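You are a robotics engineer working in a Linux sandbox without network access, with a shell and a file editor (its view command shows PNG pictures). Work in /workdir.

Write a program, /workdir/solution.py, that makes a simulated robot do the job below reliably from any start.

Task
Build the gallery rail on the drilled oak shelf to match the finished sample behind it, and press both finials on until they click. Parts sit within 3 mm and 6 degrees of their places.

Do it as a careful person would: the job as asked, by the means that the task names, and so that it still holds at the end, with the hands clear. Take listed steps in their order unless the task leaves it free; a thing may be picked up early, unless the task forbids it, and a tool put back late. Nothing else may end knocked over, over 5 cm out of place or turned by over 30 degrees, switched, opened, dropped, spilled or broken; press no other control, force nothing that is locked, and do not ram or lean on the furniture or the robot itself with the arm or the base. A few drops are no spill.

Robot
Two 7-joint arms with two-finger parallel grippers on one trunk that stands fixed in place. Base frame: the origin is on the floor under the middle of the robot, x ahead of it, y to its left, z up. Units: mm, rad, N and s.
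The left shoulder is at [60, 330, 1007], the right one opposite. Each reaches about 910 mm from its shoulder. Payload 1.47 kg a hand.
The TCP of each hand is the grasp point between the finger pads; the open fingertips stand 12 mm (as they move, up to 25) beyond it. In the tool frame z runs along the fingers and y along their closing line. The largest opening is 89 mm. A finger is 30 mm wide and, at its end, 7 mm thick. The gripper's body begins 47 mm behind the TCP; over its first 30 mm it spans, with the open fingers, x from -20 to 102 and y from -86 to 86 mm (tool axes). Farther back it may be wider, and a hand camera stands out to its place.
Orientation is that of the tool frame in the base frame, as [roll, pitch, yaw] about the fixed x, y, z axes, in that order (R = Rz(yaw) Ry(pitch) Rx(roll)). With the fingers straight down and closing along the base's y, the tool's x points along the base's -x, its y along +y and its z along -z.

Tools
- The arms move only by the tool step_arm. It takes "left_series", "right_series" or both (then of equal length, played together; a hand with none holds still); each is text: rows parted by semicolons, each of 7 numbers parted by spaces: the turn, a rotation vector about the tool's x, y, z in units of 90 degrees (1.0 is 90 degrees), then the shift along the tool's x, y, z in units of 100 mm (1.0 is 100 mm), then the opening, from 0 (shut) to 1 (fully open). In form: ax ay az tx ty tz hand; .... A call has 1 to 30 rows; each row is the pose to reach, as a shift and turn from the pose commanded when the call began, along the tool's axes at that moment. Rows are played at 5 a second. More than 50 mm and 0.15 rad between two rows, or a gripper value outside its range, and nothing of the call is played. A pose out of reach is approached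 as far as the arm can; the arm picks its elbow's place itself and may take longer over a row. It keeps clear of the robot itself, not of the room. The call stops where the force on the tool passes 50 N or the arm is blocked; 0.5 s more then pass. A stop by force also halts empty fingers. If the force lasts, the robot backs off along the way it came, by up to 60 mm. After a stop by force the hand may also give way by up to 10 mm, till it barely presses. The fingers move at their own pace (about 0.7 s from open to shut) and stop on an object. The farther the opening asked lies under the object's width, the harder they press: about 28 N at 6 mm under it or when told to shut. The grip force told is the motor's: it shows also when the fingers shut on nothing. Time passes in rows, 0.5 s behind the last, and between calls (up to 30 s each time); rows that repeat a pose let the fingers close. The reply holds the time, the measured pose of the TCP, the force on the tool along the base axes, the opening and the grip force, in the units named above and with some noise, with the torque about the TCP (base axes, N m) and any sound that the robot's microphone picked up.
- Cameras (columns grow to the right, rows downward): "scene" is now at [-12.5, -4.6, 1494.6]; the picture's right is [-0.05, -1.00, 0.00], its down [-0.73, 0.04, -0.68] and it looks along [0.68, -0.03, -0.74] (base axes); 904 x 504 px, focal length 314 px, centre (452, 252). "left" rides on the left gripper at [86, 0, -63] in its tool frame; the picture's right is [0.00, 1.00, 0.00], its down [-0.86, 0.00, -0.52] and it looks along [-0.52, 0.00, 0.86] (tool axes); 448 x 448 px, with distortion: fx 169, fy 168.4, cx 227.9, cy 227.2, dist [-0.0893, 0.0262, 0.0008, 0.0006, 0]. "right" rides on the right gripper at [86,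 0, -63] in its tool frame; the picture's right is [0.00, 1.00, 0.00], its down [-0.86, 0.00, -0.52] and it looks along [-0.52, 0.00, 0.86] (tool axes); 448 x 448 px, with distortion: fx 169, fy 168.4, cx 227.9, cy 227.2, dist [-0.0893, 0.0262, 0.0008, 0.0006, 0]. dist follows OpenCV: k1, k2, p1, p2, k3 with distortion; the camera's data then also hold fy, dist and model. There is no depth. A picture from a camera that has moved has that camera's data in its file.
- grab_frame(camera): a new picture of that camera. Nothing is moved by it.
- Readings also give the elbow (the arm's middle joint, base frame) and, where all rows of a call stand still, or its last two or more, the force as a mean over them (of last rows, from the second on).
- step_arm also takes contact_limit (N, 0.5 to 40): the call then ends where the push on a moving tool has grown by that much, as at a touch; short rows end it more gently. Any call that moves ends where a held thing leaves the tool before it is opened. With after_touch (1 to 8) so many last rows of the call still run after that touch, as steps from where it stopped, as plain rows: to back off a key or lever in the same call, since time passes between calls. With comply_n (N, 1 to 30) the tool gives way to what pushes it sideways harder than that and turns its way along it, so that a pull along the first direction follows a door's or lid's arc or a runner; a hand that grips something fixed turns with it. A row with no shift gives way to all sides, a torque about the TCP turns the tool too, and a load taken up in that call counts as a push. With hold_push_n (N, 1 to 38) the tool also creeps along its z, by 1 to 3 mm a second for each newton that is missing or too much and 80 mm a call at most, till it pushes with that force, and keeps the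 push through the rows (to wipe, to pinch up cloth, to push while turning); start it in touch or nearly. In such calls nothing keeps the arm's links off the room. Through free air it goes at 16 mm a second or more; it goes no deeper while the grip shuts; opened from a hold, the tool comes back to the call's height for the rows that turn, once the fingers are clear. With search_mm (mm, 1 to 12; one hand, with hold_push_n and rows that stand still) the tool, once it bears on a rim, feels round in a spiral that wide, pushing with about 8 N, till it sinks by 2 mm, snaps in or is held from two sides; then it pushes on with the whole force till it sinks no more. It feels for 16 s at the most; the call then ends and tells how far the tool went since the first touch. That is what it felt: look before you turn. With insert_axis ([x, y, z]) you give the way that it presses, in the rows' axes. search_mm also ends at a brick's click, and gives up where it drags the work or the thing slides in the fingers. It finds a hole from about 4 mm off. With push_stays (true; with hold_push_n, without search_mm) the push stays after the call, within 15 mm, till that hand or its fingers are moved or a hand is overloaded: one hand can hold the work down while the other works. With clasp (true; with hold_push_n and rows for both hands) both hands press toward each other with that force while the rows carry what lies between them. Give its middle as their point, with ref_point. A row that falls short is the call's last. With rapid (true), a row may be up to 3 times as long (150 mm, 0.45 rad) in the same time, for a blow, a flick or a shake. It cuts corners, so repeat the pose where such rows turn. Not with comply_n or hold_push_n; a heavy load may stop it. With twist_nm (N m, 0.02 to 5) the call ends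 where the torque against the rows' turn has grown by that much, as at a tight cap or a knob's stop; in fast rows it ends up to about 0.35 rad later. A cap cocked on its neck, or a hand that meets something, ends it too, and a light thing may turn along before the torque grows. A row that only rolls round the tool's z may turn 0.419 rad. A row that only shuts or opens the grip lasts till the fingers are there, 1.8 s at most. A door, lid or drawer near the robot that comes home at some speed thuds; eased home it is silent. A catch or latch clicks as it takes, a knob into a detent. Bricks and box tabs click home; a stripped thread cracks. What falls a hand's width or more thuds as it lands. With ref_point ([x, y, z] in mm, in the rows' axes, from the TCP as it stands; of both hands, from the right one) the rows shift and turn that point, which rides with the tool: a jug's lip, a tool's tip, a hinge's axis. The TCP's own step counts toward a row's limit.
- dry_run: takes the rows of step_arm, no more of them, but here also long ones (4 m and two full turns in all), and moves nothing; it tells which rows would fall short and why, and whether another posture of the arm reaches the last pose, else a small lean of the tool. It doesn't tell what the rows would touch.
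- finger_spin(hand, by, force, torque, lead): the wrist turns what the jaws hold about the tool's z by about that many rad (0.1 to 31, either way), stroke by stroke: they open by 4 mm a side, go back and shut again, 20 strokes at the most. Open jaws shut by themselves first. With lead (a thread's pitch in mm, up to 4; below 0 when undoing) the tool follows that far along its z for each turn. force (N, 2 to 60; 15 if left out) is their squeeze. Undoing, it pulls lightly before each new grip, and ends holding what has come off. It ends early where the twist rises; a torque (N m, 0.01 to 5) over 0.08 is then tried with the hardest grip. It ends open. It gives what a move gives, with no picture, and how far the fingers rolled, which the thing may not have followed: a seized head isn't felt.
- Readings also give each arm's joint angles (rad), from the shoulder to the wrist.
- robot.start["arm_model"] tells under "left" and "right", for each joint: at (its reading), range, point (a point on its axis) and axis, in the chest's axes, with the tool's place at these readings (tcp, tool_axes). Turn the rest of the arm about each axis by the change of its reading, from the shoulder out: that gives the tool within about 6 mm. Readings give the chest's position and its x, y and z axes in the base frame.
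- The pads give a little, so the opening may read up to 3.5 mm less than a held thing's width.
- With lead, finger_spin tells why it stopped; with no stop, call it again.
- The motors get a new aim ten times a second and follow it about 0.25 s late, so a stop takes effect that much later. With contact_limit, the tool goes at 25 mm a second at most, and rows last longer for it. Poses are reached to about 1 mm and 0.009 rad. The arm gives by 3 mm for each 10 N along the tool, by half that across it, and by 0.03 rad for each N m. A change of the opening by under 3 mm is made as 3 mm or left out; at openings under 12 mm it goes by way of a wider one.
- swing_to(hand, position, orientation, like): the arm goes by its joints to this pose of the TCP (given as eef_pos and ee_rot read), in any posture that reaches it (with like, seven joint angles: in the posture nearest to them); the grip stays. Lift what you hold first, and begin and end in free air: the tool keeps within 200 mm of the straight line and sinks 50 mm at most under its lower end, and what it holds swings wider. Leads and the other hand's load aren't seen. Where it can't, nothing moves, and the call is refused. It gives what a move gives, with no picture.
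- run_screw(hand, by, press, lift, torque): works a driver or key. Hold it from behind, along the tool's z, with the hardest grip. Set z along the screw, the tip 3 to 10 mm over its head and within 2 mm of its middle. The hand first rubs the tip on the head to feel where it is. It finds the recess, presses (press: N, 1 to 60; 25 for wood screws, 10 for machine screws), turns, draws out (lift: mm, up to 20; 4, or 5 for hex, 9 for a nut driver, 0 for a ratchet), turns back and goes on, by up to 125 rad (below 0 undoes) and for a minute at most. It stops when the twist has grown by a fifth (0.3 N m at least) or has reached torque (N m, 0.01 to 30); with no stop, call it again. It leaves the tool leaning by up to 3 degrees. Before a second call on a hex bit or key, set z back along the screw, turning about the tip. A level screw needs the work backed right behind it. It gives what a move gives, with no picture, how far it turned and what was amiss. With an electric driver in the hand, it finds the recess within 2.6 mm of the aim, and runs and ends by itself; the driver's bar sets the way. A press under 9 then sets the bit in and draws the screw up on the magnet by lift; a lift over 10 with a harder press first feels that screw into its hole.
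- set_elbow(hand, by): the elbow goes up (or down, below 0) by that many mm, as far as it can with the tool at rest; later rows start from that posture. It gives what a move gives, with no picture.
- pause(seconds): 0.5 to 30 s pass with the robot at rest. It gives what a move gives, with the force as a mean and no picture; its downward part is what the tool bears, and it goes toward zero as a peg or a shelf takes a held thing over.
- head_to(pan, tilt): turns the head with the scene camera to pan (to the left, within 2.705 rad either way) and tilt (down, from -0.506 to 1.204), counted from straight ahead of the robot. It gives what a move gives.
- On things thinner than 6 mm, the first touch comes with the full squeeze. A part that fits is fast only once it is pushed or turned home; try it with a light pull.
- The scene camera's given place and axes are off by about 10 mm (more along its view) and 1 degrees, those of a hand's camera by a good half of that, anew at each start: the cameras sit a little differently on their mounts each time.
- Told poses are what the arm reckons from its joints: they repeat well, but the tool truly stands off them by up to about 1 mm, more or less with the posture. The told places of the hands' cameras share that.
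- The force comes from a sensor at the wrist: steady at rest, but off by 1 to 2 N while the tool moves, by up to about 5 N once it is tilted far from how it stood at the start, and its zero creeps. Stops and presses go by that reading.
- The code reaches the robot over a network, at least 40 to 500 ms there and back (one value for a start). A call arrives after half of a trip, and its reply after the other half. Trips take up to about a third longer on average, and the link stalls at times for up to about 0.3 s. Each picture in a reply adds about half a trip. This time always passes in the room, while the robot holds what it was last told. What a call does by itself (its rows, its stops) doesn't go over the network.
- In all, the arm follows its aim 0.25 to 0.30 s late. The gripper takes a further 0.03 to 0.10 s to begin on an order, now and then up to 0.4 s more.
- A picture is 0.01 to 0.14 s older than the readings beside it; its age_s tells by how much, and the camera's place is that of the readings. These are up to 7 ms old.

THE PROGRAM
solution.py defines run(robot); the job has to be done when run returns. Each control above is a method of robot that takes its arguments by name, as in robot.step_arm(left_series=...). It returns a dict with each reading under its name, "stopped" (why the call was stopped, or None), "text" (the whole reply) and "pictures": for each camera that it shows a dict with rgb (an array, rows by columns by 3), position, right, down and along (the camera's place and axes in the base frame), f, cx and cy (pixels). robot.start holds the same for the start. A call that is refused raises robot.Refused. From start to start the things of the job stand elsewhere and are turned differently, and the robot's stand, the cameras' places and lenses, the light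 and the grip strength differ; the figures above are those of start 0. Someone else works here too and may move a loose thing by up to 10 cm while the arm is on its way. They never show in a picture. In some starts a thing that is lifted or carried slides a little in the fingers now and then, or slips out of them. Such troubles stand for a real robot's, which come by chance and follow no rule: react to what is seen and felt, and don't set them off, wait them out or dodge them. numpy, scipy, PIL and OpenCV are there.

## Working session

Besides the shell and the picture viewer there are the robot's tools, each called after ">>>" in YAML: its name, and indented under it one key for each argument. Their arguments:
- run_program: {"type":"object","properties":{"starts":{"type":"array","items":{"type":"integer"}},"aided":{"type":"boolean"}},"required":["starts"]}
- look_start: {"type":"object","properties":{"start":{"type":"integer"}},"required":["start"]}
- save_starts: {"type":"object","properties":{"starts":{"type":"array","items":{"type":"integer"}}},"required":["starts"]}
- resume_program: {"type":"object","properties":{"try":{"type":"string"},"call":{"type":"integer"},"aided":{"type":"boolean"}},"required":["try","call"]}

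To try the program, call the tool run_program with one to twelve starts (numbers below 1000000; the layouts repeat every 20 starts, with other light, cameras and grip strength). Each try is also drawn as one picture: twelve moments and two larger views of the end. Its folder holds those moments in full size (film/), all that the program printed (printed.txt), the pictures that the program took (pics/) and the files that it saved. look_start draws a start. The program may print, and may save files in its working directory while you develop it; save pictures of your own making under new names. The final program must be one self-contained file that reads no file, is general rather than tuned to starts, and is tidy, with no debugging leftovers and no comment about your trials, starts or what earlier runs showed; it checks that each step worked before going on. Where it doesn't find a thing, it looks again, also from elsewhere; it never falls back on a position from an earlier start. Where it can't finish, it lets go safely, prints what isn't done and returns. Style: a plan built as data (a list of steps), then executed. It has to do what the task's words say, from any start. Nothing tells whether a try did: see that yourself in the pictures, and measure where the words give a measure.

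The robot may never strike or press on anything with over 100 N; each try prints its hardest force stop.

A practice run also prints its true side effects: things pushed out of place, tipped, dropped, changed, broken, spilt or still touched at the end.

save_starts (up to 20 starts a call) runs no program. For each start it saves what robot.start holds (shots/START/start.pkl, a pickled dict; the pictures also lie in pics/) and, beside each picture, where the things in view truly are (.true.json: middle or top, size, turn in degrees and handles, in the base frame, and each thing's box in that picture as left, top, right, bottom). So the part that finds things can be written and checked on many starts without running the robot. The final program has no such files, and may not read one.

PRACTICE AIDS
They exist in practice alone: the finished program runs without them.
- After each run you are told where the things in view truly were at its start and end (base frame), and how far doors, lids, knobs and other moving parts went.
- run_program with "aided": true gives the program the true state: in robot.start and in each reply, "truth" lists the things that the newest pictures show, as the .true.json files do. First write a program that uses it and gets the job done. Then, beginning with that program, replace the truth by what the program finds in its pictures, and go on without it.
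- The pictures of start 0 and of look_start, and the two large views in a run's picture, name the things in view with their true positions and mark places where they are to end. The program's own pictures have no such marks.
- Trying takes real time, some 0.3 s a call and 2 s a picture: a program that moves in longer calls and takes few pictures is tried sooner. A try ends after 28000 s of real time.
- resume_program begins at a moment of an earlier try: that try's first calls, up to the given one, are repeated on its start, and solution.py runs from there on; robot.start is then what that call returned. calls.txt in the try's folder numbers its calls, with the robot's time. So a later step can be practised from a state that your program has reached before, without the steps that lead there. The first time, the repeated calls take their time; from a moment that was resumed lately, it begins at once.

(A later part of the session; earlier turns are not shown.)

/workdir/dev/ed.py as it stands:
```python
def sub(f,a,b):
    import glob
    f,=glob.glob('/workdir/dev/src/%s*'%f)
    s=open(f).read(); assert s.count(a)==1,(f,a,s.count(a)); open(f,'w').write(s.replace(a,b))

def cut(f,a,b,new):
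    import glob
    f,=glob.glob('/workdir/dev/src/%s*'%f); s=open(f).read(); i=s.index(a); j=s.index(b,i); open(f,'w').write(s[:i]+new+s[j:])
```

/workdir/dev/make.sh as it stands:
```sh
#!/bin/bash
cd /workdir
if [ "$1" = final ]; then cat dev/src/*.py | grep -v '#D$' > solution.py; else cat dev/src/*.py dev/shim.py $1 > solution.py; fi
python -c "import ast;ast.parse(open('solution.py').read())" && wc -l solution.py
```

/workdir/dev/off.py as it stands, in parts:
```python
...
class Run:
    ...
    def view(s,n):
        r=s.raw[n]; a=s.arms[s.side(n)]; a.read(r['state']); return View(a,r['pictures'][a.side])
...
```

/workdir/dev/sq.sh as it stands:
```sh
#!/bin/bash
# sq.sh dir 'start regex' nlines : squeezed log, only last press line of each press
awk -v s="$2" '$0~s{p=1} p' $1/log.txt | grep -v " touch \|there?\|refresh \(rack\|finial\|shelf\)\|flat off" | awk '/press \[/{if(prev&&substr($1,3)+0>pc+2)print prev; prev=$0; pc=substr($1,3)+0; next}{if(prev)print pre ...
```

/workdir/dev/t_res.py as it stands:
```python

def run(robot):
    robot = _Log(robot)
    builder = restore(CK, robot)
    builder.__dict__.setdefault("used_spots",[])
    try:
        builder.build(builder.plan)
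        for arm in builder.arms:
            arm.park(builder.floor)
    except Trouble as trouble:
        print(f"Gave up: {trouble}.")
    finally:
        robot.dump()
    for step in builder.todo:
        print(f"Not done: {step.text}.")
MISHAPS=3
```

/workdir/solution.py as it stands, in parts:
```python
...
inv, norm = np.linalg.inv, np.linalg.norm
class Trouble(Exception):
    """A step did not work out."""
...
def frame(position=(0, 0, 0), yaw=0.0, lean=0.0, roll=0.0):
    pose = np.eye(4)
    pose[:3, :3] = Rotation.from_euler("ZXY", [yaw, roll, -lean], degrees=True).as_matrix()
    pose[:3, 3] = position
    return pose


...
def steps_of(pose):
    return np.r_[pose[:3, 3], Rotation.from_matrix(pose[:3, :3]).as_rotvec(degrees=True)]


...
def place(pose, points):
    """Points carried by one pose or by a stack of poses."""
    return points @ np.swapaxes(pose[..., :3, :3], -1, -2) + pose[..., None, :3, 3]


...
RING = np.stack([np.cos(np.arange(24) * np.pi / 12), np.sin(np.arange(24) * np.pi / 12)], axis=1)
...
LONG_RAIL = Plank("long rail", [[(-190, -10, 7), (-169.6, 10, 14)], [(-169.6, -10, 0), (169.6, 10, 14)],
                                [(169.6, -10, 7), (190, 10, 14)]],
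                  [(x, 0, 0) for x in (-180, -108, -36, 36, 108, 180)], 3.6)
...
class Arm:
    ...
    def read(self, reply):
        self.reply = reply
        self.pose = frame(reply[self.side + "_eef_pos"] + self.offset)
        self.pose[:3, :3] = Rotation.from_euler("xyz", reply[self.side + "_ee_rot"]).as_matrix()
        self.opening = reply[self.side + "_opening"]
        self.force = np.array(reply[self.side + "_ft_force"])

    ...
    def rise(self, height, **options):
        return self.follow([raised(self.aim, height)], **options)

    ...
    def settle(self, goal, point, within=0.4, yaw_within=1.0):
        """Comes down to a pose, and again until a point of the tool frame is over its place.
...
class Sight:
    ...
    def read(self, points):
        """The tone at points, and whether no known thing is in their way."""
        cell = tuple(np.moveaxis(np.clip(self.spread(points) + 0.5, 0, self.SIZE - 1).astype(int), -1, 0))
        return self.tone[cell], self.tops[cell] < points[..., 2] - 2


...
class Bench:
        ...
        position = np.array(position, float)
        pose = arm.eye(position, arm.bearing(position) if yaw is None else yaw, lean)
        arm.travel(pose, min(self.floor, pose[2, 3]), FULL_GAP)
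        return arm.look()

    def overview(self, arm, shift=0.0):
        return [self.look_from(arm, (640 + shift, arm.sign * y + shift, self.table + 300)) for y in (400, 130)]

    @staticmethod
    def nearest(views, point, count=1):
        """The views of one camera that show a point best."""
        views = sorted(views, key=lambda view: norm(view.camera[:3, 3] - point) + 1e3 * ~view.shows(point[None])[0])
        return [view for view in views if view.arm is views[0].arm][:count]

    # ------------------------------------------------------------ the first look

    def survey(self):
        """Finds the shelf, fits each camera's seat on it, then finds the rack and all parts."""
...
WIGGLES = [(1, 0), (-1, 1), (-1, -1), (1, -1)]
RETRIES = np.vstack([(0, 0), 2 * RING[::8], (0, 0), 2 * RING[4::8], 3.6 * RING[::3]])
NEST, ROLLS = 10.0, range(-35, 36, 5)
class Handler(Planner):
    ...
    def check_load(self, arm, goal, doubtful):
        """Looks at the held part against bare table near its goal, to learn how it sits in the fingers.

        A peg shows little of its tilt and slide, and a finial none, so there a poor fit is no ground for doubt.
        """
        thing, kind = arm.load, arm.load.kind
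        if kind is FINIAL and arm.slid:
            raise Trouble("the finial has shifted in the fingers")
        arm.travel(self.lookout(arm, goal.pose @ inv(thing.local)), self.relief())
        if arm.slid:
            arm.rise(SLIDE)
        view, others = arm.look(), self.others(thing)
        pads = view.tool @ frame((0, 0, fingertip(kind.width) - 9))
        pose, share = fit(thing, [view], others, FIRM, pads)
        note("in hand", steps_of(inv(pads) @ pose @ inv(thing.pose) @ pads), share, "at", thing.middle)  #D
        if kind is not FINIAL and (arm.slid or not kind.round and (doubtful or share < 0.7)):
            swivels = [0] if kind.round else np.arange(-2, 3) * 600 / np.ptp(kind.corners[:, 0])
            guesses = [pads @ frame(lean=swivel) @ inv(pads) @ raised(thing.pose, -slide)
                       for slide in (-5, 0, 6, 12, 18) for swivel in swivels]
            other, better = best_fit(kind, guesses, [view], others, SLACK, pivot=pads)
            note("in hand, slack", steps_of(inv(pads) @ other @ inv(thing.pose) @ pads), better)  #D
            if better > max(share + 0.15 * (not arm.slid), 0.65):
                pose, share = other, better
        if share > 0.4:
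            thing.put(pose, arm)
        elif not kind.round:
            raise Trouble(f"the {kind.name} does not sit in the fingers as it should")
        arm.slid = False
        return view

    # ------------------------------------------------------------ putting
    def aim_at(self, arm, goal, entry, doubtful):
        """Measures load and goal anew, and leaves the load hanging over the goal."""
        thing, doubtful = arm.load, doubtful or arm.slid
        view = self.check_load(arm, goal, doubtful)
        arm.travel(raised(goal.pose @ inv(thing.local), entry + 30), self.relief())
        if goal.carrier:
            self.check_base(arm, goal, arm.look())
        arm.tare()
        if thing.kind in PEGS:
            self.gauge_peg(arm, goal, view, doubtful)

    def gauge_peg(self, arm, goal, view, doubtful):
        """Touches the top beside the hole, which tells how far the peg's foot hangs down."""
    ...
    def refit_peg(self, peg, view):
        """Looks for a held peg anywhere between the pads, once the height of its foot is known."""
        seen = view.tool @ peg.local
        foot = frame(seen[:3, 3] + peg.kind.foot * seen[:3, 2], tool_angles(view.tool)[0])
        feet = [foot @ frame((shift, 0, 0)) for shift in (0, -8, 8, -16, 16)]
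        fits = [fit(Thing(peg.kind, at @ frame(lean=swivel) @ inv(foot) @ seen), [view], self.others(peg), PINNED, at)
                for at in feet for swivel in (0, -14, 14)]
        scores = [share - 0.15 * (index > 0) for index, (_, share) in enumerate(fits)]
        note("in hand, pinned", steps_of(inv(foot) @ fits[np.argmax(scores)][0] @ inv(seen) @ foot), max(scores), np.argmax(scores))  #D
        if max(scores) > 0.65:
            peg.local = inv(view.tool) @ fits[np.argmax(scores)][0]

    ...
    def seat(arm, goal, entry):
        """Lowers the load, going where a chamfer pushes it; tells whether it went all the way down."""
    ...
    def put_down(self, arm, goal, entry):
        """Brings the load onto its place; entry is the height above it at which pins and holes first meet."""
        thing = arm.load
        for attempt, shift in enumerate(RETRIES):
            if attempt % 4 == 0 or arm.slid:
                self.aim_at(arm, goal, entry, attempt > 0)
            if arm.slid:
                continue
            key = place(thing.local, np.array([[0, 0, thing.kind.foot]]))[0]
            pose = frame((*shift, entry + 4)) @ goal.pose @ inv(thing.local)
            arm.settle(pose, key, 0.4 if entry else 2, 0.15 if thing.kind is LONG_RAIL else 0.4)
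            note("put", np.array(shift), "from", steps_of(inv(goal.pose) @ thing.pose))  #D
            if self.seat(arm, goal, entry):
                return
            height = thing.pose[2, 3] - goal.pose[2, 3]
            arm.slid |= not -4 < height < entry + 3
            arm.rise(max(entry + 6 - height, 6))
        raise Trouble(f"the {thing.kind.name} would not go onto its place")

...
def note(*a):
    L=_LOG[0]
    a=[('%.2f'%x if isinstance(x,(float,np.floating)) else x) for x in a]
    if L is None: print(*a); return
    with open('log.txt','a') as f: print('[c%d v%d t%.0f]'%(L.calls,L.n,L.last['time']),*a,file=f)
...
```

```bash
cd /workdir; python - <<'EOF'
exec(open('/workdir/dev/ed.py').read())
cut('80',"RETRIES =","NEST,",'''RETRIES = [np.vstack([(0, 0), ring])
           for ring in (2 * RING[::8], 2 * RING[4::8], 3.6 * RING[::6], 3.6 * RING[3::6], 2 * RING[2::8])]
''')
cut('80',"        for attempt, shift in enumerate(RETRIES)","        raise Trouble(f\"the {thing.kind.name} would not",'''        for attempt, shifts in enumerate(RETRIES):
            self.aim_at(arm, goal, entry, attempt > 0)
            for shift in itertools.takewhile(lambda _: not arm.slid, shifts):
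                key = place(thing.local, np.array([[0, 0, thing.kind.foot]]))[0]
                pose = frame((*shift, entry + 4)) @ goal.pose @ inv(thing.local)
                arm.settle(pose, key, 0.4 if entry else 2, 0.15 if thing.kind is LONG_RAIL else 0.4)
                note("put", np.array(shift), "from", steps_of(inv(goal.pose) @ thing.pose))  #D
                if self.seat(arm, goal, entry):
                    return
                height = thing.pose[2, 3] - goal.pose[2, 3]
                arm.slid |= not -4 < height < entry + 3
                arm.rise(max(entry + 6 - height, 6))
''')
sub('80','''        arm.slid = False
        return view
''','''        arm.slid = False
        return view, share
''')
sub('80',"view = self.check_load(arm, goal, doubtful)","view, share = self.check_load(arm, goal, doubtful)")
sub('80',"self.gauge_peg(arm, goal, view, doubtful)","self.gauge_peg(arm, goal, view, doubtful or share < 0.3)")
cut('80',"        scores = [share - 0.15","    @staticmethod\n    def seat",'''        pose, share = fits[np.argmax([share - 0.15 * (index > 0) for index, (_, share) in enumerate(fits)])]
        note("in hand, pinned", steps_of(inv(foot) @ pose @ inv(seen) @ foot), share)  #D
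        if share > 0.7:
            peg.local = inv(view.tool) @ pose

''')
EOF
sed -i '/^MISHAPS=3/d' dev/t_res.py; dev/make.sh dev/t_res.py; echo "CK='/workdir/runs/040_start413/ck0411.pkl'" >> solution.py
```

```text
2055 solution.py
```

>>> resume_program:
  try: "040_start413"
  call: 411
  aided: true

```text
start 413: the program ran to its end; ended at 1848 s after 575 calls; force stops 0; side effects: none; picture: runs/042_start413/film.png
truly, at the start (base frame, mm): drilled oak shelf middle [745.0, 40.0, 751.0], turned -90.0 degrees; turned spindle middle [676.0, 421.0, 781.0], turned -90.0 degrees; turned spindle middle [676.0, 385.0, 781.0], turned -90.0 degrees; turned spindle middle [676.0, 349.0, 781.0], turned -90.0 degrees; turned spindle middle [676.0, 313.0, 781.0], turned -90.0 degrees; turned spindle middle [724.0, 421.0, 781.0], turned -90.0 degrees; turned spindle middle [724.0, 385.0, 781.0], turned -90.0 degrees; turned spindle middle [724.0, 349.0, 781.0], turned -90.0 degrees; turned spindle middle [724.0, 313.0, 781.0], turned -90.0 degrees; dark corner post middle [676.0, 457.0, 788.0], turned -90.0 degrees; short top rail middle [704.0, -258.0, 747.0], turned -97.0 degrees; dark corner post middle [724.0, 457.0, 788.0], turned -90.0 degrees; short top rail middle [709.0, -326.0, 747.0], turned -104.0 degrees; long top rail middle [572.0, 68.0, 747.0], turned -95.0 degrees; dark finial middle [530.0, -236.0, 752.0], turned -122.0 degrees; dark finial middle [602.0, -252.0, 749.0], turned 62.0 degrees
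truly, at the end (base frame, mm): drilled oak shelf middle [745.0, 40.0, 751.0], turned -90.0 degrees; turned spindle middle [805.0, 220.0, 784.0], turned -55.0 degrees; turned spindle middle [683.0, -68.0, 784.0], turned -169.0 degrees; turned spindle middle [683.0, 148.0, 784.0], turned -159.0 degrees; turned spindle middle [683.0, 76.0, 784.0], turned -159.0 degrees; turned spindle middle [745.0, 220.0, 784.0], turned 176.0 degrees; turned spindle middle [683.0, 4.0, 784.0], turned -169.0 degrees; dark corner post middle [683.0, 220.0, 791.0], turned -110.0 degrees; short top rail middle [745.0, 220.0, 814.0], turned -90.0 degrees; dark corner post middle [683.0, -140.0, 791.0], turned -120.0 degrees; short top rail middle [745.0, -140.0, 814.0], turned -90.0 degrees; long top rail middle [683.0, 40.0, 814.0], turned -90.0 degrees; dark finial middle [683.0, -140.0, 833.0], turned -103.0 degrees; dark finial middle [683.0, 220.0, 833.0], turned 122.0 degrees
Mishap: the spindle was wedged in and had to be shoved.
Mishap: the fingers did not get hold of the spindle.
Mishap: the fingers did not get hold of the spindle.
Mishap: the spindle slipped out of the fingers.
Mishap: the spindle slipped out of the fingers.
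```

```bash
cd /workdir; dev/sq.sh runs/042_start413 '.' 200 170 | grep "=====\|gripped\|TROUBLE\|touched\|pinned\|FOUND" | head -36; dev/make.sh
```

```text
[c411 v0 t822] ===== shove 2.58 left [732.19 265.28 747.3 ] [4.1 20. 0. ] grip [-25.02 -2.33 69.87] 0 -> [692.29 262.41 747.3 ] [4.1 20. 0. ]
[c416 v0 t850] TROUBLE the spindle was wedged in and had to be shoved
[c448 v12 t905] FOUND spindle [694.57 263.4 748.16] None
[c454 v15 t915] FOUND spindle [674.7 274.58 747.78] None
[c454 v15 t915] ===== push out 5.37 left [694.57 263.4 748.16] [-73.18 45. 0. ] grip [-24.87 -3.84 74.98] 0 -> [656.28 251.82 748.16] [-73.18 45. 0. ]
[c465 v18 t948] ===== push out 4.61 left [691.68 263.81 746.99] [-78.02 45. 0. ] grip [-24.89 0.5 74.97] 0 -> [642.77 253.43 746.99] [-78.02 45. 0. ]
[c476 v21 t984] ===== clear away 3.89 left [656. 262.06 748.99] [23.73 14.97 0.01] grip [-22.61 2.22 47.1 ] 42.88 -> [595. 350. 746.46] [-70. 15. 0.]
[c483 v22 t1006] gripped 0.00 [-0.9 -1.5 7.1] [2.05 2.27 -4.83 -0.25 0.22 0.11]
[c483 v22 t1006] TROUBLE the fingers did not get hold of the spindle
[c515 v34 t1060] FOUND spindle [656.38 261.45 748.28] None
[c521 v37 t1070] FOUND spindle [657.56 276.43 746.95] None
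[c521 v37 t1070] ===== clear away 4.33 left [656.38 261.45 748.28] [98.93 0. -0.04] grip [-14.09 11. 23. ] 82.00 -> [595. 350. 746.46] [-0. -0. 0.]
[c528 v38 t1093] gripped 65.90 [0.7 -0.1 1.1] [-0.26 0.49 0.07 0. -0.12 0.04]
[c539 v41 t1112] ===== stand a spindle 1.46 left [601.65 349.02 746.54] [-90.16 -22. -0. ] grip [-23.35 0. 41.73] 29.00 -> [805.15 218.62 782.14] [-70.03 67.75 -0.18]
[c546 v42 t1124] gripped 12.50 [1.5 -1.6 2.8] [0.53 -0.2 0.22 -0.11 -0.29 -0.06]
[c566 v45 t1157] ===== clear away 2.87 left [657.56 276.43 746.95] [2.2 -0. 0. ] grip [-19.58 -0. 41. ] 31.00 -> [595. 375. 746.46] [60. -0. 0.]
[c573 v46 t1173] gripped 14.00 [0.8 -0.8 1.5] [0.12 0.05 -0.17 0.03 -0.22 0.02]
[c584 v49 t1192] ===== stand a spindle 1.45 left [595.92 374.18 746.46] [-119.45 -21.98 0. ] grip [-23.35 -0. 41.73] 29.00 -> [744.8 219.08 782.4 ] [-79.85 67.75 -0.18]
[c591 v50 t1204] gripped 0.00 [0.9 -1.9 2. ] [-0.02 0.1 0.66 -0.26 -0.01 -0.13]
[c591 v50 t1204] TROUBLE the fingers did not get hold of the spindle
[c623 v62 t1256] FOUND spindle [592.87 457.41 746.46] None
[c623 v62 t1256] ===== stand a spindle 1.56 left [592.87 457.41 746.46] [-103.33 -21.99 0. ] grip [-23.35 0. 41.73] 29.00 -> [744.67 218.97 782.4 ] [-79.96 67.75 -0.18]
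[c630 v63 t1268] gripped 12.90 [0.7 0.4 0.6] [0.06 -0.51 0.2 0.07 0.21 0.13]
[c632 v63 t1271] TROUBLE the spindle slipped out of the fingers
[c664 v75 t1325] FOUND spindle [589.51 446.67 746.78] None
[c664 v75 t1325] ===== stand a spindle 1.54 left [589.51 446.67 746.78] [-97.15 -21.99 0. ] grip [-23.35 0. 41.73] 29.00 -> [745.34 218.73 782.4 ] [-80.05 67.75 -0.18]
[c671 v76 t1338] gripped 12.50 [0.6 0.6 1.2] [0.11 -0.31 0.61 0.13 0.1 0.28]
[c673 v76 t1341] TROUBLE the spindle slipped out of the fingers
[c705 v88 t1393] FOUND spindle [590.05 438.12 747.13] None
[c705 v88 t1393] ===== stand a spindle 1.53 left [590.05 438.12 747.13] [84.14 -22. -0. ] grip [-23.35 -0. 41.73] 29.00 -> [745.18 218.81 782.4 ] [-80.02 67.75 -0.18]
[c713 v89 t1406] gripped 12.90 [-0.4 0.9 0.6] [0.1 0.24 -0.57 0.19 0.1 -0.31]
[c730 v92 t1433] ===== lay a short rail 0.04 right [709.6 -326.59 746.02] [-14.12 15.05 0.01] grip [3.51 0. 30.12] 36.00 -> [745.45 -140.64 813.52] [0.06 14.75 -0.18]
[c740 v93 t1449] gripped 19.90 [0.2 0.1 1.3] [-0.11 0.22 -0.35 0.09 -0.18 -0.06]
[c753 v95 t1473] ===== lay a short rail 2.44 right [703.96 -258.07 746.11] [-7.28 15.12 0.04] grip [-16.49 0. 30.12] 36.00 -> [763.45 -32.79 767.1 ] [-0.02 14.75 -0.18]
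[c761 v96 t1487] gripped 19.90 [0.1 0.1 1.3] [0.09 -0.09 0.58 -0.01 -0.36 -0.01]
[c772 v98 t1506] ===== lay a short rail 0.31 left [762.95 -32.79 767.1 ] [-0.02 14.75 -0.18] grip [-36.49 0. 30.12] 36.00 -> [745.24 219.36 812.4 ] [-0.02 14.75 -0.18]
2040 solution.py
```

>>> run_program:
  starts: [440,441,442,443,444,445,446,447,448,449,450,454]
  aided: true

```text
start 440: the program ran to its end; ended at 1176 s after 649 calls; force stops 0; side effects: none; picture: runs/043_start440/film.png
truly, at the start (base frame, mm): drilled oak shelf middle [745.0, -10.0, 751.0], turned -90.0 degrees; turned spindle middle [676.0, 371.0, 781.0], turned -90.0 degrees; turned spindle middle [676.0, 335.0, 781.0], turned -90.0 degrees; turned spindle middle [676.0, 299.0, 781.0], turned -90.0 degrees; turned spindle middle [676.0, 263.0, 781.0], turned -90.0 degrees; turned spindle middle [724.0, 371.0, 781.0], turned -90.0 degrees; turned spindle middle [724.0, 335.0, 781.0], turned -90.0 degrees; turned spindle middle [724.0, 299.0, 781.0], turned -90.0 degrees; turned spindle middle [724.0, 263.0, 781.0], turned -90.0 degrees; dark corner post middle [676.0, 407.0, 788.0], turned -90.0 degrees; short top rail middle [755.0, -305.0, 747.0], turned -81.0 degrees; dark corner post middle [724.0, 407.0, 788.0], turned -90.0 degrees; short top rail middle [716.0, -395.0, 747.0], turned -108.0 degrees; long top rail middle [561.0, -3.0, 747.0], turned -90.0 degrees; dark finial middle [597.0, -241.0, 752.0], turned -67.0 degrees; dark finial middle [640.0, -312.0, 752.0], turned -112.0 degrees
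truly, at the end (base frame, mm): drilled oak shelf middle [745.0, -10.0, 751.0], turned -90.0 degrees; turned spindle middle [683.0, 98.0, 784.0], turned -110.0 degrees; turned spindle middle [683.0, 26.0, 784.0], turned -169.0 degrees; turned spindle middle [683.0, -118.0, 784.0], turned -179.0 degrees; turned spindle middle [805.0, 170.0, 784.0], turned -160.0 degrees; turned spindle middle [683.0, -46.0, 784.0], turned -169.0 degrees; turned spindle middle [745.0, 170.0, 784.0], turned -125.0 degrees; dark corner post middle [683.0, -190.0, 791.0], turned -76.0 degrees; short top rail middle [745.0, -190.0, 814.0], turned -90.0 degrees; dark corner post middle [683.0, 170.0, 791.0], turned -110.0 degrees; short top rail middle [745.0, 170.0, 814.0], turned -90.0 degrees; long top rail middle [683.0, -10.0, 814.0], turned -90.0 degrees; dark finial middle [683.0, 170.0, 833.0], turned -56.0 degrees; dark finial middle [683.0, -190.0, 833.0], turned -59.0 degrees
Mishap: the spindle slipped out of the fingers.

start 441: the program ran to its end; ended at 1182 s after 642 calls; force stops 0; side effects: none; picture: runs/043_start441/film.png
truly, at the start (base frame, mm): drilled oak shelf middle [745.0, 90.0, 751.0], turned -90.0 degrees; turned spindle middle [676.0, 471.0, 781.0], turned -90.0 degrees; turned spindle middle [676.0, 435.0, 781.0], turned -90.0 degrees; turned spindle middle [676.0, 399.0, 781.0], turned -90.0 degrees; turned spindle middle [676.0, 363.0, 781.0], turned -90.0 degrees; turned spindle middle [724.0, 471.0, 781.0], turned -90.0 degrees; turned spindle middle [724.0, 435.0, 781.0], turned -90.0 degrees; turned spindle middle [724.0, 399.0, 781.0], turned -90.0 degrees; turned spindle middle [724.0, 363.0, 781.0], turned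 -90.0 degrees; dark corner post middle [676.0, 507.0, 788.0], turned -90.0 degrees; short top rail middle [771.0, -196.0, 747.0], turned -86.0 degrees; dark corner post middle [724.0, 507.0, 788.0], turned -90.0 degrees; short top rail middle [750.0, -282.0, 747.0], turned -103.0 degrees; long top rail middle [581.0, 51.0, 747.0], turned -88.0 degrees; dark finial middle [566.0, -199.0, 752.0], turned -85.0 degrees; dark finial middle [608.0, -247.0, 749.0], turned -154.0 degrees
truly, at the end (base frame, mm): drilled oak shelf middle [745.0, 90.0, 751.0], turned -90.0 degrees; turned spindle middle [805.0, 270.0, 784.0], turned -101.0 degrees; turned spindle middle [683.0, 198.0, 784.0], turned -147.0 degrees; turned spindle middle [683.0, 126.0, 784.0], turned -160.0 degrees; turned spindle middle [683.0, 54.0, 784.0], turned -159.0 degrees; turned spindle middle [745.0, 270.0, 784.0], turned -160.0 degrees; turned spindle middle [683.0, -18.0, 784.0], turned -167.0 degrees; dark corner post middle [683.0, -90.0, 791.0], turned -179.0 degrees; short top rail middle [745.0, 270.0, 814.0], turned -90.0 degrees; dark corner post middle [683.0, 270.0, 791.0], turned -110.0 degrees; short top rail middle [745.0, -90.0, 814.0], turned -90.0 degrees; long top rail middle [683.0, 90.0, 814.0], turned -90.0 degrees; dark finial middle [683.0, -90.0, 833.0], turned -76.0 degrees; dark finial middle [683.0, 270.0, 833.0], turned 128.0 degrees
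Mishap: the fingers did not get hold of the short rail.

start 442: the program ran to its end; ended at 1531 s after 786 calls; force stops 0; side effects: none; picture: runs/043_start442/film.png
truly, at the start (base frame, mm): drilled oak shelf middle [745.0, 90.0, 751.0], turned -90.0 degrees; turned spindle middle [676.0, 471.0, 781.0], turned -90.0 degrees; turned spindle middle [676.0, 435.0, 781.0], turned -90.0 degrees; turned spindle middle [676.0, 399.0, 781.0], turned -90.0 degrees; turned spindle middle [676.0, 363.0, 781.0], turned -90.0 degrees; turned spindle middle [724.0, 471.0, 781.0], turned -90.0 degrees; turned spindle middle [724.0, 435.0, 781.0], turned -90.0 degrees; turned spindle middle [724.0, 399.0, 781.0], turned -90.0 degrees; turned spindle middle [724.0, 363.0, 781.0], turned -90.0 degrees; dark corner post middle [676.0, 507.0, 788.0], turned -90.0 degrees; short top rail middle [711.0, -197.0, 747.0], turned -105.0 degrees; dark corner post middle [724.0, 507.0, 788.0], turned -90.0 degrees; short top rail middle [709.0, -291.0, 747.0], turned -82.0 degrees; long top rail middle [593.0, 157.0, 747.0], turned -98.0 degrees; dark finial middle [607.0, -117.0, 749.0], turned -154.0 degrees; dark finial middle [527.0, -240.0, 752.0], turned -66.0 degrees
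truly, at the end (base frame, mm): drilled oak shelf middle [745.0, 90.0, 751.0], turned -90.0 degrees; turned spindle middle [683.0, 198.0, 784.0], turned -111.0 degrees; turned spindle middle [683.0, 126.0, 784.0], turned -159.0 degrees; turned spindle middle [745.0, 270.0, 784.0], turned 70.0 degrees; turned spindle middle [683.0, 54.0, 784.0], turned -156.0 degrees; turned spindle middle [805.0, 270.0, 784.0], turned -150.0 degrees; turned spindle middle [683.0, -18.0, 784.0], turned -165.0 degrees; dark corner post middle [683.0, -90.0, 791.0], turned -165.0 degrees; short top rail middle [745.0, 270.0, 814.0], turned -90.0 degrees; dark corner post middle [683.0, 270.0, 791.0], turned -110.0 degrees; short top rail middle [745.0, -90.0, 814.0], turned -90.0 degrees; long top rail middle [683.0, 90.0, 814.0], turned -90.0 degrees; dark finial middle [683.0, 270.0, 833.0], turned 107.0 degrees; dark finial middle [683.0, -90.0, 833.0], turned -47.0 degrees
Mishap: the post slipped out of the fingers.
Mishap: the spindle slipped out of the fingers.

start 443: the program ran to its end; ended at 1071 s after 619 calls; force stops 0; side effects: none; picture: runs/043_start443/film.png
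truly, at the start (base frame, mm): drilled oak shelf middle [729.0, -3.0, 751.0], turned 99.0 degrees; turned spindle middle [676.0, 421.0, 781.0], turned -90.0 degrees; turned spindle middle [676.0, 385.0, 781.0], turned -90.0 degrees; turned spindle middle [676.0, 349.0, 781.0], turned -90.0 degrees; turned spindle middle [676.0, 313.0, 781.0], turned -90.0 degrees; turned spindle middle [724.0, 421.0, 781.0], turned -90.0 degrees; turned spindle middle [724.0, 385.0, 781.0], turned -90.0 degrees; turned spindle middle [724.0, 349.0, 781.0], turned -90.0 degrees; turned spindle middle [724.0, 313.0, 781.0], turned -90.0 degrees; dark corner post middle [676.0, 457.0, 788.0], turned -90.0 degrees; short top rail middle [739.0, -263.0, 747.0], turned -91.0 degrees; dark corner post middle [724.0, 457.0, 788.0], turned -90.0 degrees; short top rail middle [763.0, -344.0, 747.0], turned -60.0 degrees; long top rail middle [551.0, -8.0, 747.0], turned -100.0 degrees; dark finial middle [556.0, -226.0, 752.0], turned -85.0 degrees; dark finial middle [554.0, -267.0, 752.0], turned -83.0 degrees
truly, at the end (base frame, mm): drilled oak shelf middle [715.0, -6.0, 751.0], turned 100.0 degrees; turned spindle middle [757.0, 111.0, 784.0], turned -121.0 degrees; turned spindle middle [770.0, 40.0, 784.0], turned -158.0 degrees; turned spindle middle [795.0, -101.0, 784.0], turned -169.0 degrees; turned spindle middle [688.0, -194.0, 784.0], turned 170.0 degrees; turned spindle middle [683.0, 171.0, 784.0], turned -111.0 degrees; turned spindle middle [624.0, 161.0, 784.0], turned -158.0 degrees; turned spindle middle [782.0, -30.0, 784.0], turned -169.0 degrees; dark corner post middle [808.0, -172.0, 791.0], turned 160.0 degrees; short top rail middle [746.0, -183.0, 814.0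], turned 100.0 degrees; dark corner post middle [744.0, 182.0, 791.0], turned -170.0 degrees; short top rail middle [683.0, 172.0, 814.0], turned 100.0 degrees; long top rail middle [776.0, 5.0, 814.0], turned -80.0 degrees; dark finial middle [744.0, 182.0, 833.0], turned -73.0 degrees; dark finial middle [808.0, -172.0, 833.0], turned -9.0 degrees

start 444: the program ran to its end; ended at 928 s after 555 calls; force stops 0; side effects: none; picture: runs/043_start444/film.png
truly, at the start (base frame, mm): drilled oak shelf middle [745.0, -60.0, 751.0], turned -90.0 degrees; turned spindle middle [676.0, 321.0, 781.0], turned -90.0 degrees; turned spindle middle [676.0, 285.0, 781.0], turned -90.0 degrees; turned spindle middle [676.0, 249.0, 781.0], turned -90.0 degrees; turned spindle middle [676.0, 213.0, 781.0], turned -90.0 degrees; turned spindle middle [724.0, 321.0, 781.0], turned -90.0 degrees; turned spindle middle [724.0, 285.0, 781.0], turned -90.0 degrees; turned spindle middle [724.0, 249.0, 781.0], turned -90.0 degrees; turned spindle middle [724.0, 213.0, 781.0], turned -90.0 degrees; dark corner post middle [676.0, 357.0, 788.0], turned -90.0 degrees; short top rail middle [707.0, -355.0, 747.0], turned -95.0 degrees; dark corner post middle [724.0, 357.0, 788.0], turned -90.0 degrees; short top rail middle [726.0, -436.0, 747.0], turned -85.0 degrees; long top rail middle [586.0, -122.0, 747.0], turned 74.0 degrees; dark finial middle [556.0, -357.0, 752.0], turned -90.0 degrees; dark finial middle [559.0, -401.0, 752.0], turned -94.0 degrees
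truly, at the end (base frame, mm): drilled oak shelf middle [745.0, -60.0, 751.0], turned -90.0 degrees; turned spindle middle [683.0, -168.0, 784.0], turned -70.0 degrees; turned spindle middle [683.0, -96.0, 784.0], turned -120.0 degrees; turned spindle middle [683.0, 48.0, 784.0], turned -50.0 degrees; turned spindle middle [683.0, -24.0, 784.0], turned -60.0 degrees; dark corner post middle [683.0, -240.0, 791.0], turned -80.0 degrees; short top rail middle [745.0, 120.0, 814.0], turned -90.0 degrees; dark corner post middle [683.0, 120.0, 791.0], turned -111.0 degrees; short top rail middle [745.0, -240.0, 814.0], turned -90.0 degrees; long top rail middle [683.0, -60.0, 814.0], turned 90.0 degrees; dark finial middle [683.0, 120.0, 833.0], turned -107.0 degrees; dark finial middle [683.0, -240.0, 833.0], turned 3.0 degrees

start 445: the program ran to its end; ended at 1081 s after 653 calls; force stops 0; side effects: none; picture: runs/043_start445/film.png
truly, at the start (base frame, mm): drilled oak shelf middle [745.0, -10.0, 751.0], turned -90.0 degrees; turned spindle middle [676.0, 371.0, 781.0], turned -90.0 degrees; turned spindle middle [676.0, 335.0, 781.0], turned -90.0 degrees; turned spindle middle [676.0, 299.0, 781.0], turned -90.0 degrees; turned spindle middle [676.0, 263.0, 781.0], turned -90.0 degrees; turned spindle middle [724.0, 371.0, 781.0], turned -90.0 degrees; turned spindle middle [724.0, 335.0, 781.0], turned -90.0 degrees; turned spindle middle [724.0, 299.0, 781.0], turned -90.0 degrees; turned spindle middle [724.0, 263.0, 781.0], turned -90.0 degrees; dark corner post middle [676.0, 407.0, 788.0], turned -90.0 degrees; short top rail middle [734.0, -303.0, 747.0], turned 95.0 degrees; dark corner post middle [724.0, 407.0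, 788.0], turned -90.0 degrees; short top rail middle [762.0, -400.0, 747.0], turned -96.0 degrees; long top rail middle [562.0, 50.0, 747.0], turned -103.0 degrees; dark finial middle [546.0, -184.0, 752.0], turned -93.0 degrees; dark finial middle [568.0, -327.0, 752.0], turned -93.0 degrees
truly, at the end (base frame, mm): drilled oak shelf middle [745.0, -10.0, 751.0], turned -90.0 degrees; turned spindle middle [683.0, -46.0, 784.0], turned -120.0 degrees; turned spindle middle [745.0, 170.0, 784.0], turned -24.0 degrees; turned spindle middle [683.0, -118.0, 784.0], turned -179.0 degrees; turned spindle middle [805.0, 170.0, 784.0], turned -160.0 degrees; turned spindle middle [683.0, 98.0, 784.0], turned -158.0 degrees; turned spindle middle [683.0, 26.0, 784.0], turned -168.0 degrees; dark corner post middle [683.0, -190.0, 791.0], turned -75.0 degrees; short top rail middle [745.0, 170.0, 814.0], turned -90.0 degrees; dark corner post middle [683.0, 170.0, 791.0], turned -110.0 degrees; short top rail middle [745.0, -190.0, 814.0], turned -90.0 degrees; long top rail middle [683.0, -10.0, 814.0], turned -90.0 degrees; dark finial middle [683.0, 170.0, 833.0], turned -72.0 degrees; dark finial middle [683.0, -190.0, 833.0], turned 0.0 degrees
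Mishap: the post slipped out of the fingers.
Mishap: the spindle slipped out of the fingers.

start 446: the program ran to its end; ended at 1215 s after 619 calls; force stops 0; side effects: none; picture: runs/043_start446/film.png
truly, at the start (base frame, mm): drilled oak shelf middle [745.0, 40.0, 751.0], turned -90.0 degrees; turned spindle middle [676.0, 421.0, 781.0], turned -90.0 degrees; turned spindle middle [676.0, 385.0, 781.0], turned -90.0 degrees; turned spindle middle [676.0, 349.0, 781.0], turned -90.0 degrees; turned spindle middle [676.0, 313.0, 781.0], turned -90.0 degrees; turned spindle middle [724.0, 421.0, 781.0], turned -90.0 degrees; turned spindle middle [724.0, 385.0, 781.0], turned -90.0 degrees; turned spindle middle [724.0, 349.0, 781.0], turned -90.0 degrees; turned spindle middle [724.0, 313.0, 781.0], turned -90.0 degrees; dark corner post middle [676.0, 457.0, 788.0], turned -90.0 degrees; short top rail middle [770.0, -212.0, 747.0], turned -86.0 degrees; dark corner post middle [724.0, 457.0, 788.0], turned -90.0 degrees; short top rail middle [686.0, -365.0, 747.0], turned 48.0 degrees; long top rail middle [570.0, -11.0, 747.0], turned -95.0 degrees; dark finial middle [644.0, -253.0, 752.0], turned -89.0 degrees; dark finial middle [562.0, -300.0, 752.0], turned -61.0 degrees
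truly, at the end (base frame, mm): drilled oak shelf middle [745.0, 40.0, 751.0], turned -90.0 degrees; turned spindle middle [745.0, 220.0, 784.0], turned -174.0 degrees; turned spindle middle [805.0, 220.0, 784.0], turned -149.0 degrees; turned spindle middle [683.0, -68.0, 784.0], turned -168.0 degrees; turned spindle middle [683.0, 148.0, 784.0], turned -159.0 degrees; turned spindle middle [683.0, 76.0, 784.0], turned -158.0 degrees; turned spindle middle [683.0, 4.0, 784.0], turned -169.0 degrees; dark corner post middle [683.0, 220.0, 791.0], turned -110.0 degrees; short top rail middle [745.0, -140.0, 814.0], turned -90.0 degrees; dark corner post middle [683.0, -140.0, 791.0], turned -119.0 degrees; short top rail middle [745.0, 220.0, 814.0], turned -90.0 degrees; long top rail middle [683.0, 40.0, 814.0], turned -90.0 degrees; dark finial middle [683.0, -140.0, 833.0], turned -56.0 degrees; dark finial middle [683.0, 220.0, 833.0], turned 6.0 degrees
Mishap: the short rail slipped out of the fingers.

start 447: the program ran to its end; ended at 1188 s after 611 calls; force stops 0; side effects: none; picture: runs/043_start447/film.png
truly, at the start (base frame, mm): drilled oak shelf middle [718.0, -48.0, 751.0], turned -96.0 degrees; turned spindle middle [676.0, 371.0, 781.0], turned -90.0 degrees; turned spindle middle [676.0, 335.0, 781.0], turned -90.0 degrees; turned spindle middle [676.0, 299.0, 781.0], turned -90.0 degrees; turned spindle middle [676.0, 263.0, 781.0], turned -90.0 degrees; turned spindle middle [724.0, 371.0, 781.0], turned -90.0 degrees; turned spindle middle [724.0, 335.0, 781.0], turned -90.0 degrees; turned spindle middle [724.0, 299.0, 781.0], turned -90.0 degrees; turned spindle middle [724.0, 263.0, 781.0], turned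 -90.0 degrees; dark corner post middle [676.0, 407.0, 788.0], turned -90.0 degrees; short top rail middle [688.0, -297.0, 747.0], turned -90.0 degrees; dark corner post middle [724.0, 407.0, 788.0], turned -90.0 degrees; short top rail middle [700.0, -360.0, 747.0], turned -100.0 degrees; long top rail middle [543.0, 1.0, 747.0], turned 89.0 degrees; dark finial middle [575.0, -236.0, 749.0], turned -30.0 degrees; dark finial middle [575.0, -291.0, 752.0], turned -106.0 degrees
truly, at the end (base frame, mm): drilled oak shelf middle [718.0, -48.0, 751.0], turned -96.0 degrees; turned spindle middle [660.0, -6.0, 784.0], turned -115.0 degrees; turned spindle middle [652.0, -78.0, 784.0], turned -175.0 degrees; turned spindle middle [645.0, -149.0, 784.0], turned -175.0 degrees; turned spindle middle [736.0, 131.0, 784.0], turned -166.0 degrees; turned spindle middle [795.0, 125.0, 784.0], turned -156.0 degrees; turned spindle middle [667.0, 65.0, 784.0], turned -164.0 degrees; dark corner post middle [638.0, -221.0, 791.0], turned -85.0 degrees; short top rail middle [736.0, 131.0, 814.0], turned -96.0 degrees; dark corner post middle [674.0, 137.0, 791.0], turned -115.0 degrees; short top rail middle [700.0, -227.0, 814.0], turned -96.0 degrees; long top rail middle [656.0, -42.0, 814.0], turned 84.0 degrees; dark finial middle [674.0, 137.0, 833.0], turned 114.0 degrees; dark finial middle [638.0, -221.0, 833.0], turned -9.0 degrees
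Mishap: the fingers did not get hold of the short rail.

start 448: the program ran to its end; ended at 1124 s after 661 calls; force stops 0; side effects: none; picture: runs/043_start448/film.png
truly, at the start (base frame, mm): drilled oak shelf middle [745.0, -10.0, 751.0], turned -90.0 degrees; turned spindle middle [676.0, 371.0, 781.0], turned -90.0 degrees; turned spindle middle [676.0, 335.0, 781.0], turned -90.0 degrees; turned spindle middle [676.0, 299.0, 781.0], turned -90.0 degrees; turned spindle middle [676.0, 263.0, 781.0], turned -90.0 degrees; turned spindle middle [724.0, 371.0, 781.0], turned -90.0 degrees; turned spindle middle [724.0, 335.0, 781.0], turned -90.0 degrees; turned spindle middle [724.0, 299.0, 781.0], turned -90.0 degrees; turned spindle middle [724.0, 263.0, 781.0], turned -90.0 degrees; dark corner post middle [676.0, 407.0, 788.0], turned -90.0 degrees; short top rail middle [716.0, -287.0, 747.0], turned -95.0 degrees; dark corner post middle [724.0, 407.0, 788.0], turned -90.0 degrees; short top rail middle [738.0, -386.0, 747.0], turned -104.0 degrees; long top rail middle [579.0, -50.0, 747.0], turned -94.0 degrees; dark finial middle [607.0, -307.0, 752.0], turned -98.0 degrees; dark finial middle [530.0, -323.0, 752.0], turned -58.0 degrees
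truly, at the end (base frame, mm): drilled oak shelf middle [745.0, -10.0, 751.0], turned -90.0 degrees; turned spindle middle [683.0, 26.0, 784.0], turned -97.0 degrees; turned spindle middle [683.0, -46.0, 784.0], turned -167.0 degrees; turned spindle middle [683.0, -118.0, 784.0], turned -179.0 degrees; turned spindle middle [745.0, 170.0, 784.0], turned -160.0 degrees; turned spindle middle [683.0, 98.0, 784.0], turned -158.0 degrees; dark corner post middle [683.0, -190.0, 791.0], turned -77.0 degrees; short top rail middle [745.0, -190.0, 814.0], turned -90.0 degrees; dark corner post middle [683.0, 170.0, 791.0], turned -111.0 degrees; short top rail middle [745.0, 170.0, 814.0], turned -90.0 degrees; long top rail middle [683.0, -10.0, 814.0], turned -90.0 degrees; dark finial middle [683.0, -190.0, 833.0], turned -87.0 degrees; dark finial middle [683.0, 170.0, 833.0], turned 19.0 degrees

start 449: the program ran to its end; ended at 1009 s after 567 calls; force stops 0; side effects: none; picture: runs/043_start449/film.png
truly, at the start (base frame, mm): drilled oak shelf middle [745.0, -10.0, 751.0], turned -90.0 degrees; turned spindle middle [676.0, 371.0, 781.0], turned -90.0 degrees; turned spindle middle [676.0, 335.0, 781.0], turned -90.0 degrees; turned spindle middle [676.0, 299.0, 781.0], turned -90.0 degrees; turned spindle middle [676.0, 263.0, 781.0], turned -90.0 degrees; turned spindle middle [724.0, 371.0, 781.0], turned -90.0 degrees; turned spindle middle [724.0, 335.0, 781.0], turned -90.0 degrees; turned spindle middle [724.0, 299.0, 781.0], turned -90.0 degrees; turned spindle middle [724.0, 263.0, 781.0], turned -90.0 degrees; dark corner post middle [676.0, 407.0, 788.0], turned -90.0 degrees; short top rail middle [767.0, -294.0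, 747.0], turned -86.0 degrees; dark corner post middle [724.0, 407.0, 788.0], turned -90.0 degrees; short top rail middle [696.0, -412.0, 747.0], turned -53.0 degrees; long top rail middle [605.0, -53.0, 747.0], turned -81.0 degrees; dark finial middle [571.0, -299.0, 752.0], turned -57.0 degrees; dark finial middle [527.0, -287.0, 752.0], turned -85.0 degrees
truly, at the end (base frame, mm): drilled oak shelf middle [745.0, -10.0, 751.0], turned -90.0 degrees; turned spindle middle [683.0, 26.0, 784.0], turned -120.0 degrees; turned spindle middle [683.0, -46.0, 784.0], turned -169.0 degrees; turned spindle middle [683.0, -118.0, 784.0], turned -179.0 degrees; turned spindle middle [745.0, 170.0, 784.0], turned -160.0 degrees; turned spindle middle [805.0, 170.0, 784.0], turned -147.0 degrees; turned spindle middle [683.0, 98.0, 784.0], turned -159.0 degrees; dark corner post middle [683.0, -190.0, 791.0], turned -79.0 degrees; short top rail middle [745.0, -190.0, 814.0], turned -90.0 degrees; dark corner post middle [683.0, 170.0, 791.0], turned -110.0 degrees; short top rail middle [745.0, 170.0, 814.0], turned -90.0 degrees; long top rail middle [683.0, -10.0, 814.0], turned -90.0 degrees; dark finial middle [683.0, -190.0, 833.0], turned 37.0 degrees; dark finial middle [683.0, 170.0, 833.0], turned -75.0 degrees

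start 450: the program ran to its end; ended at 1462 s after 769 calls; force stops 0; side effects: none; picture: runs/043_start450/film.png
truly, at the start (base frame, mm): drilled oak shelf middle [762.0, 59.0, 751.0], turned 83.0 degrees; turned spindle middle [676.0, 421.0, 781.0], turned -90.0 degrees; turned spindle middle [676.0, 385.0, 781.0], turned -90.0 degrees; turned spindle middle [676.0, 349.0, 781.0], turned -90.0 degrees; turned spindle middle [676.0, 313.0, 781.0], turned -90.0 degrees; turned spindle middle [724.0, 421.0, 781.0], turned -90.0 degrees; turned spindle middle [724.0, 385.0, 781.0], turned -90.0 degrees; turned spindle middle [724.0, 349.0, 781.0], turned -90.0 degrees; turned spindle middle [724.0, 313.0, 781.0], turned -90.0 degrees; dark corner post middle [676.0, 457.0, 788.0], turned -90.0 degrees; short top rail middle [741.0, -253.0, 747.0], turned -102.0 degrees; dark corner post middle [724.0, 457.0, 788.0], turned -90.0 degrees; short top rail middle [704.0, -343.0, 747.0], turned -95.0 degrees; long top rail middle [570.0, 107.0, 747.0], turned -93.0 degrees; dark finial middle [586.0, -249.0, 752.0], turned -66.0 degrees; dark finial middle [547.0, -208.0, 752.0], turned -105.0 degrees
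truly, at the end (base frame, mm): drilled oak shelf middle [730.0, 63.0, 751.0], turned 83.0 degrees; turned spindle middle [796.0, 90.0, 784.0], turned -148.0 degrees; turned spindle middle [787.0, 19.0, 784.0], turned -167.0 degrees; turned spindle middle [647.0, -108.0, 784.0], turned -174.0 degrees; turned spindle middle [805.0, 162.0, 784.0], turned -168.0 degrees; turned spindle middle [693.0, 249.0, 784.0], turned 28.0 degrees; turned spindle middle [777.0, -52.0, 784.0], turned -167.0 degrees; short top rail middle [706.0, -116.0, 814.0], turned 82.0 degrees; dark corner post middle [814.0, 233.0, 791.0], turned -87.0 degrees; short top rail middle [753.0, 242.0, 814.0], turned 83.0 degrees; long top rail middle [791.0, 55.0, 814.0], turned -97.0 degrees; dark finial middle [814.0, 233.0, 833.0], turned -35.0 degrees; dark finial middle [768.0, -124.0, 833.0], turned -123.0 degrees
Mishap: the spindle slipped out of the fingers.
Mishap: the spindle slipped out of the fingers.
Mishap: the fingers did not get hold of the short rail.

start 454: the program ran to its end; ended at 1425 s after 818 calls; force stops 0; side effects: none; picture: runs/043_start454/film.png
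truly, at the start (base frame, mm): drilled oak shelf middle [767.0, 3.0, 751.0], turned 100.0 degrees; turned spindle middle [676.0, 371.0, 781.0], turned -90.0 degrees; turned spindle middle [676.0, 335.0, 781.0], turned -90.0 degrees; turned spindle middle [676.0, 299.0, 781.0], turned -90.0 degrees; turned spindle middle [676.0, 263.0, 781.0], turned -90.0 degrees; turned spindle middle [724.0, 371.0, 781.0], turned -90.0 degrees; turned spindle middle [724.0, 335.0, 781.0], turned -90.0 degrees; turned spindle middle [724.0, 299.0, 781.0], turned -90.0 degrees; turned spindle middle [724.0, 263.0, 781.0], turned -90.0 degrees; dark corner post middle [676.0, 407.0, 788.0], turned -90.0 degrees; short top rail middle [749.0, -309.0, 747.0], turned -92.0 degrees; dark corner post middle [724.0, 407.0, 788.0], turned -90.0 degrees; short top rail middle [725.0, -376.0, 747.0], turned -91.0 degrees; long top rail middle [564.0, -8.0, 747.0], turned -98.0 degrees; dark finial middle [595.0, -256.0, 752.0], turned -71.0 degrees; dark finial middle [580.0, -339.0, 752.0], turned -121.0 degrees
truly, at the end (base frame, mm): drilled oak shelf middle [741.0, -9.0, 751.0], turned 107.0 degrees; turned spindle middle [767.0, 113.0, 784.0], turned -102.0 degrees; turned spindle middle [789.0, 44.0, 784.0], turned -161.0 degrees; turned spindle middle [795.0, -181.0, 784.0], turned -92.0 degrees; turned spindle middle [737.0, -198.0, 784.0], turned 177.0 degrees; turned spindle middle [811.0, -24.0, 784.0], turned -151.0 degrees; turned spindle middle [833.0, -93.0, 784.0], turned -171.0 degrees; turned spindle middle [687.0, 163.0, 784.0], turned -152.0 degrees; turned spindle middle [630.0, 145.0, 784.0], turned -53.0 degrees; dark corner post middle [854.0, -162.0, 791.0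], turned 168.0 degrees; short top rail middle [795.0, -180.0, 814.0], turned 107.0 degrees; dark corner post middle [746.0, 182.0, 791.0], turned -113.0 degrees; short top rail middle [687.0, 163.0, 814.0], turned 108.0 degrees; long top rail middle [800.0, 10.0, 814.0], turned -73.0 degrees; dark finial middle [746.0, 182.0, 833.0], turned -64.0 degrees; dark finial middle [854.0, -162.0, 833.0], turned -164.0 degrees
Mishap: the fingers did not get hold of the short rail.
```

```bash
cd /workdir; cp -r dev/src dev/src_v10; cat dev/tr.py | head -20; for s in 441 447 450 454; do grep -B4 "did not get hold" runs/043_start$s/log.txt | sed 's/  */ /g' | cut -c1-150; v=$(grep "did not get hold" runs/043_start$s/log.txt | sed 's/.* v\([0-9]*\) .*/\1/'); python dev/tr.py runs/043_start$s 'short' $((v-2)) $((v+8)) | cut -c1-200; done
```

```text
import pickle,sys,numpy as np
d=sys.argv[1]; pat=sys.argv[2].split(','); a,b=int(sys.argv[3]),int(sys.argv[4]); last={}
for n in range(a,b+1):
    try: r=pickle.load(open('%s/v%03d.pkl'%(d,n),'rb'))
    except FileNotFoundError: break
    T=r['truth']; T=T['things'] if isinstance(T,dict) else T
    out=[]
    for t in T:
        if any(p in t['name'] for p in pat):
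            key=(t['name'],tuple(t['centre']),t.get('tilt'))
            if key not in last: last[key]=1; out.append('%s %s t%s y%s'%(t['name'].split()[-1] if 'rail' not in t['name'] else t['name'].split()[0],t['centre'],t.get('tilt'),t.get('yaw')))
    if out: print('v%d c%d'%(n,r['calls']),'; '.join(out))
[c358 v67 t665] there? post [683.31 270.3 760.5 ] [1.89]
[c358 v67 t665] ===== lay a short rail 0.04 right [ 771.79 -195.41 746.2 ] [ 3.99 15.06 -0. ] grip [ 3.51 0. 30.12] 36.00 -> [745.92 -89.68 812.88] [ 
[c362 v68 t673] refresh short rail [-0.49 0.54 -1.21 0. -0.03 0.04] 0.88
[c369 v68 t684] gripped 0.00 [-0.4 0. 1.1] [-0.38 -0.46 -0.28 0.06 -0.08 -0.09]
[c369 v68 t684] TROUBLE the fingers did not get hold of the short rail
v66 c358 short [771.0, -196.0, 747.0] t0 y-86.0; short [750.0, -282.0, 747.0] t0 y-103.0
v68 c375 short [710.0, -154.0, 747.0] t0 y-86.0
[c379 v74 t746] laid 1.00 [ 614.77 -425.83 746.6 ] [-0. -0. 1.] False
[c379 v74 t746] ===== lay a short rail 0.88 right [ 614.77 -425.83 746.6 ] [-60.16 34.97 -0. ] grip [-36.11 0. 31.16] 36.00 -> [735.74 131.01 813.56] 
[c381 v75 t751] refresh short rail [-0.05 -0.4 0.11 -0.02 -0.02 -0. ] 0.98
[c386 v75 t760] gripped 0.00 [-0.1 0.2 0.3] [ 0.06 -0.18 -0.59 0.07 0.01 -0.14]
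[c386 v75 t760] TROUBLE the fingers did not get hold of the short rail
v73 c379 short [615.0, -426.0, 747.0] t0 y-150.0; short [700.0, -227.0, 814.0] t0 y-96.0
v75 c392 short [557.0, -481.0, 747.0] t0 y-142.0
[c512 v108 t968] there? spindle [693.92 250.29 759.62] [1.44]
[c512 v108 t968] ===== lay a short rail 2.71 right [ 705.49 -343.03 745.89] [-4.75 0.01 0.03] grip [30. 0. 27.09] 36.00 -> [703.33 -5. 767.06] [172.65
[c516 v109 t982] refresh short rail [-0.87 0.24 -0.86 -0. 0.01 -0.06] 0.99
[c521 v109 t990] gripped 0.00 [0.4 0.8 0.5] [ 0.19 -0.3 0.3 0.07 -0. -0.12]
[c521 v109 t990] TROUBLE the fingers did not get hold of the short rail
v107 c512 short [741.0, -253.0, 747.0] t0 y-102.0; short [704.0, -343.0, 747.0] t0 y-95.0
v109 c527 short [703.0, -402.0, 747.0] t0 y-88.0
[c518 v86 t900] there? post [745.85 181.68 760.34] [1.93]
[c518 v86 t900] ===== lay a short rail 2.53 right [ 749.2 -308.62 746.47] [-2.21 14.97 0.01] grip [-36.49 -0. 30.12] 36.00 -> [715.12 58.64 767.46] [7
[c522 v87 t912] refresh short rail [ 0.16 -1.11 -0.63 0. 0.01 -0.07] 0.98
[c528 v87 t920] gripped 0.00 [-0.7 0.3 0. ] [ 0.15 -0.08 -0.16 0.03 0.22 0.18]
[c528 v87 t920] TROUBLE the fingers did not get hold of the short rail
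v85 c518 short [749.0, -309.0, 747.0] t0 y-92.0; short [725.0, -376.0, 747.0] t0 y-91.0
v87 c534 short [774.0, -254.0, 747.0] t0 y-89.0
```

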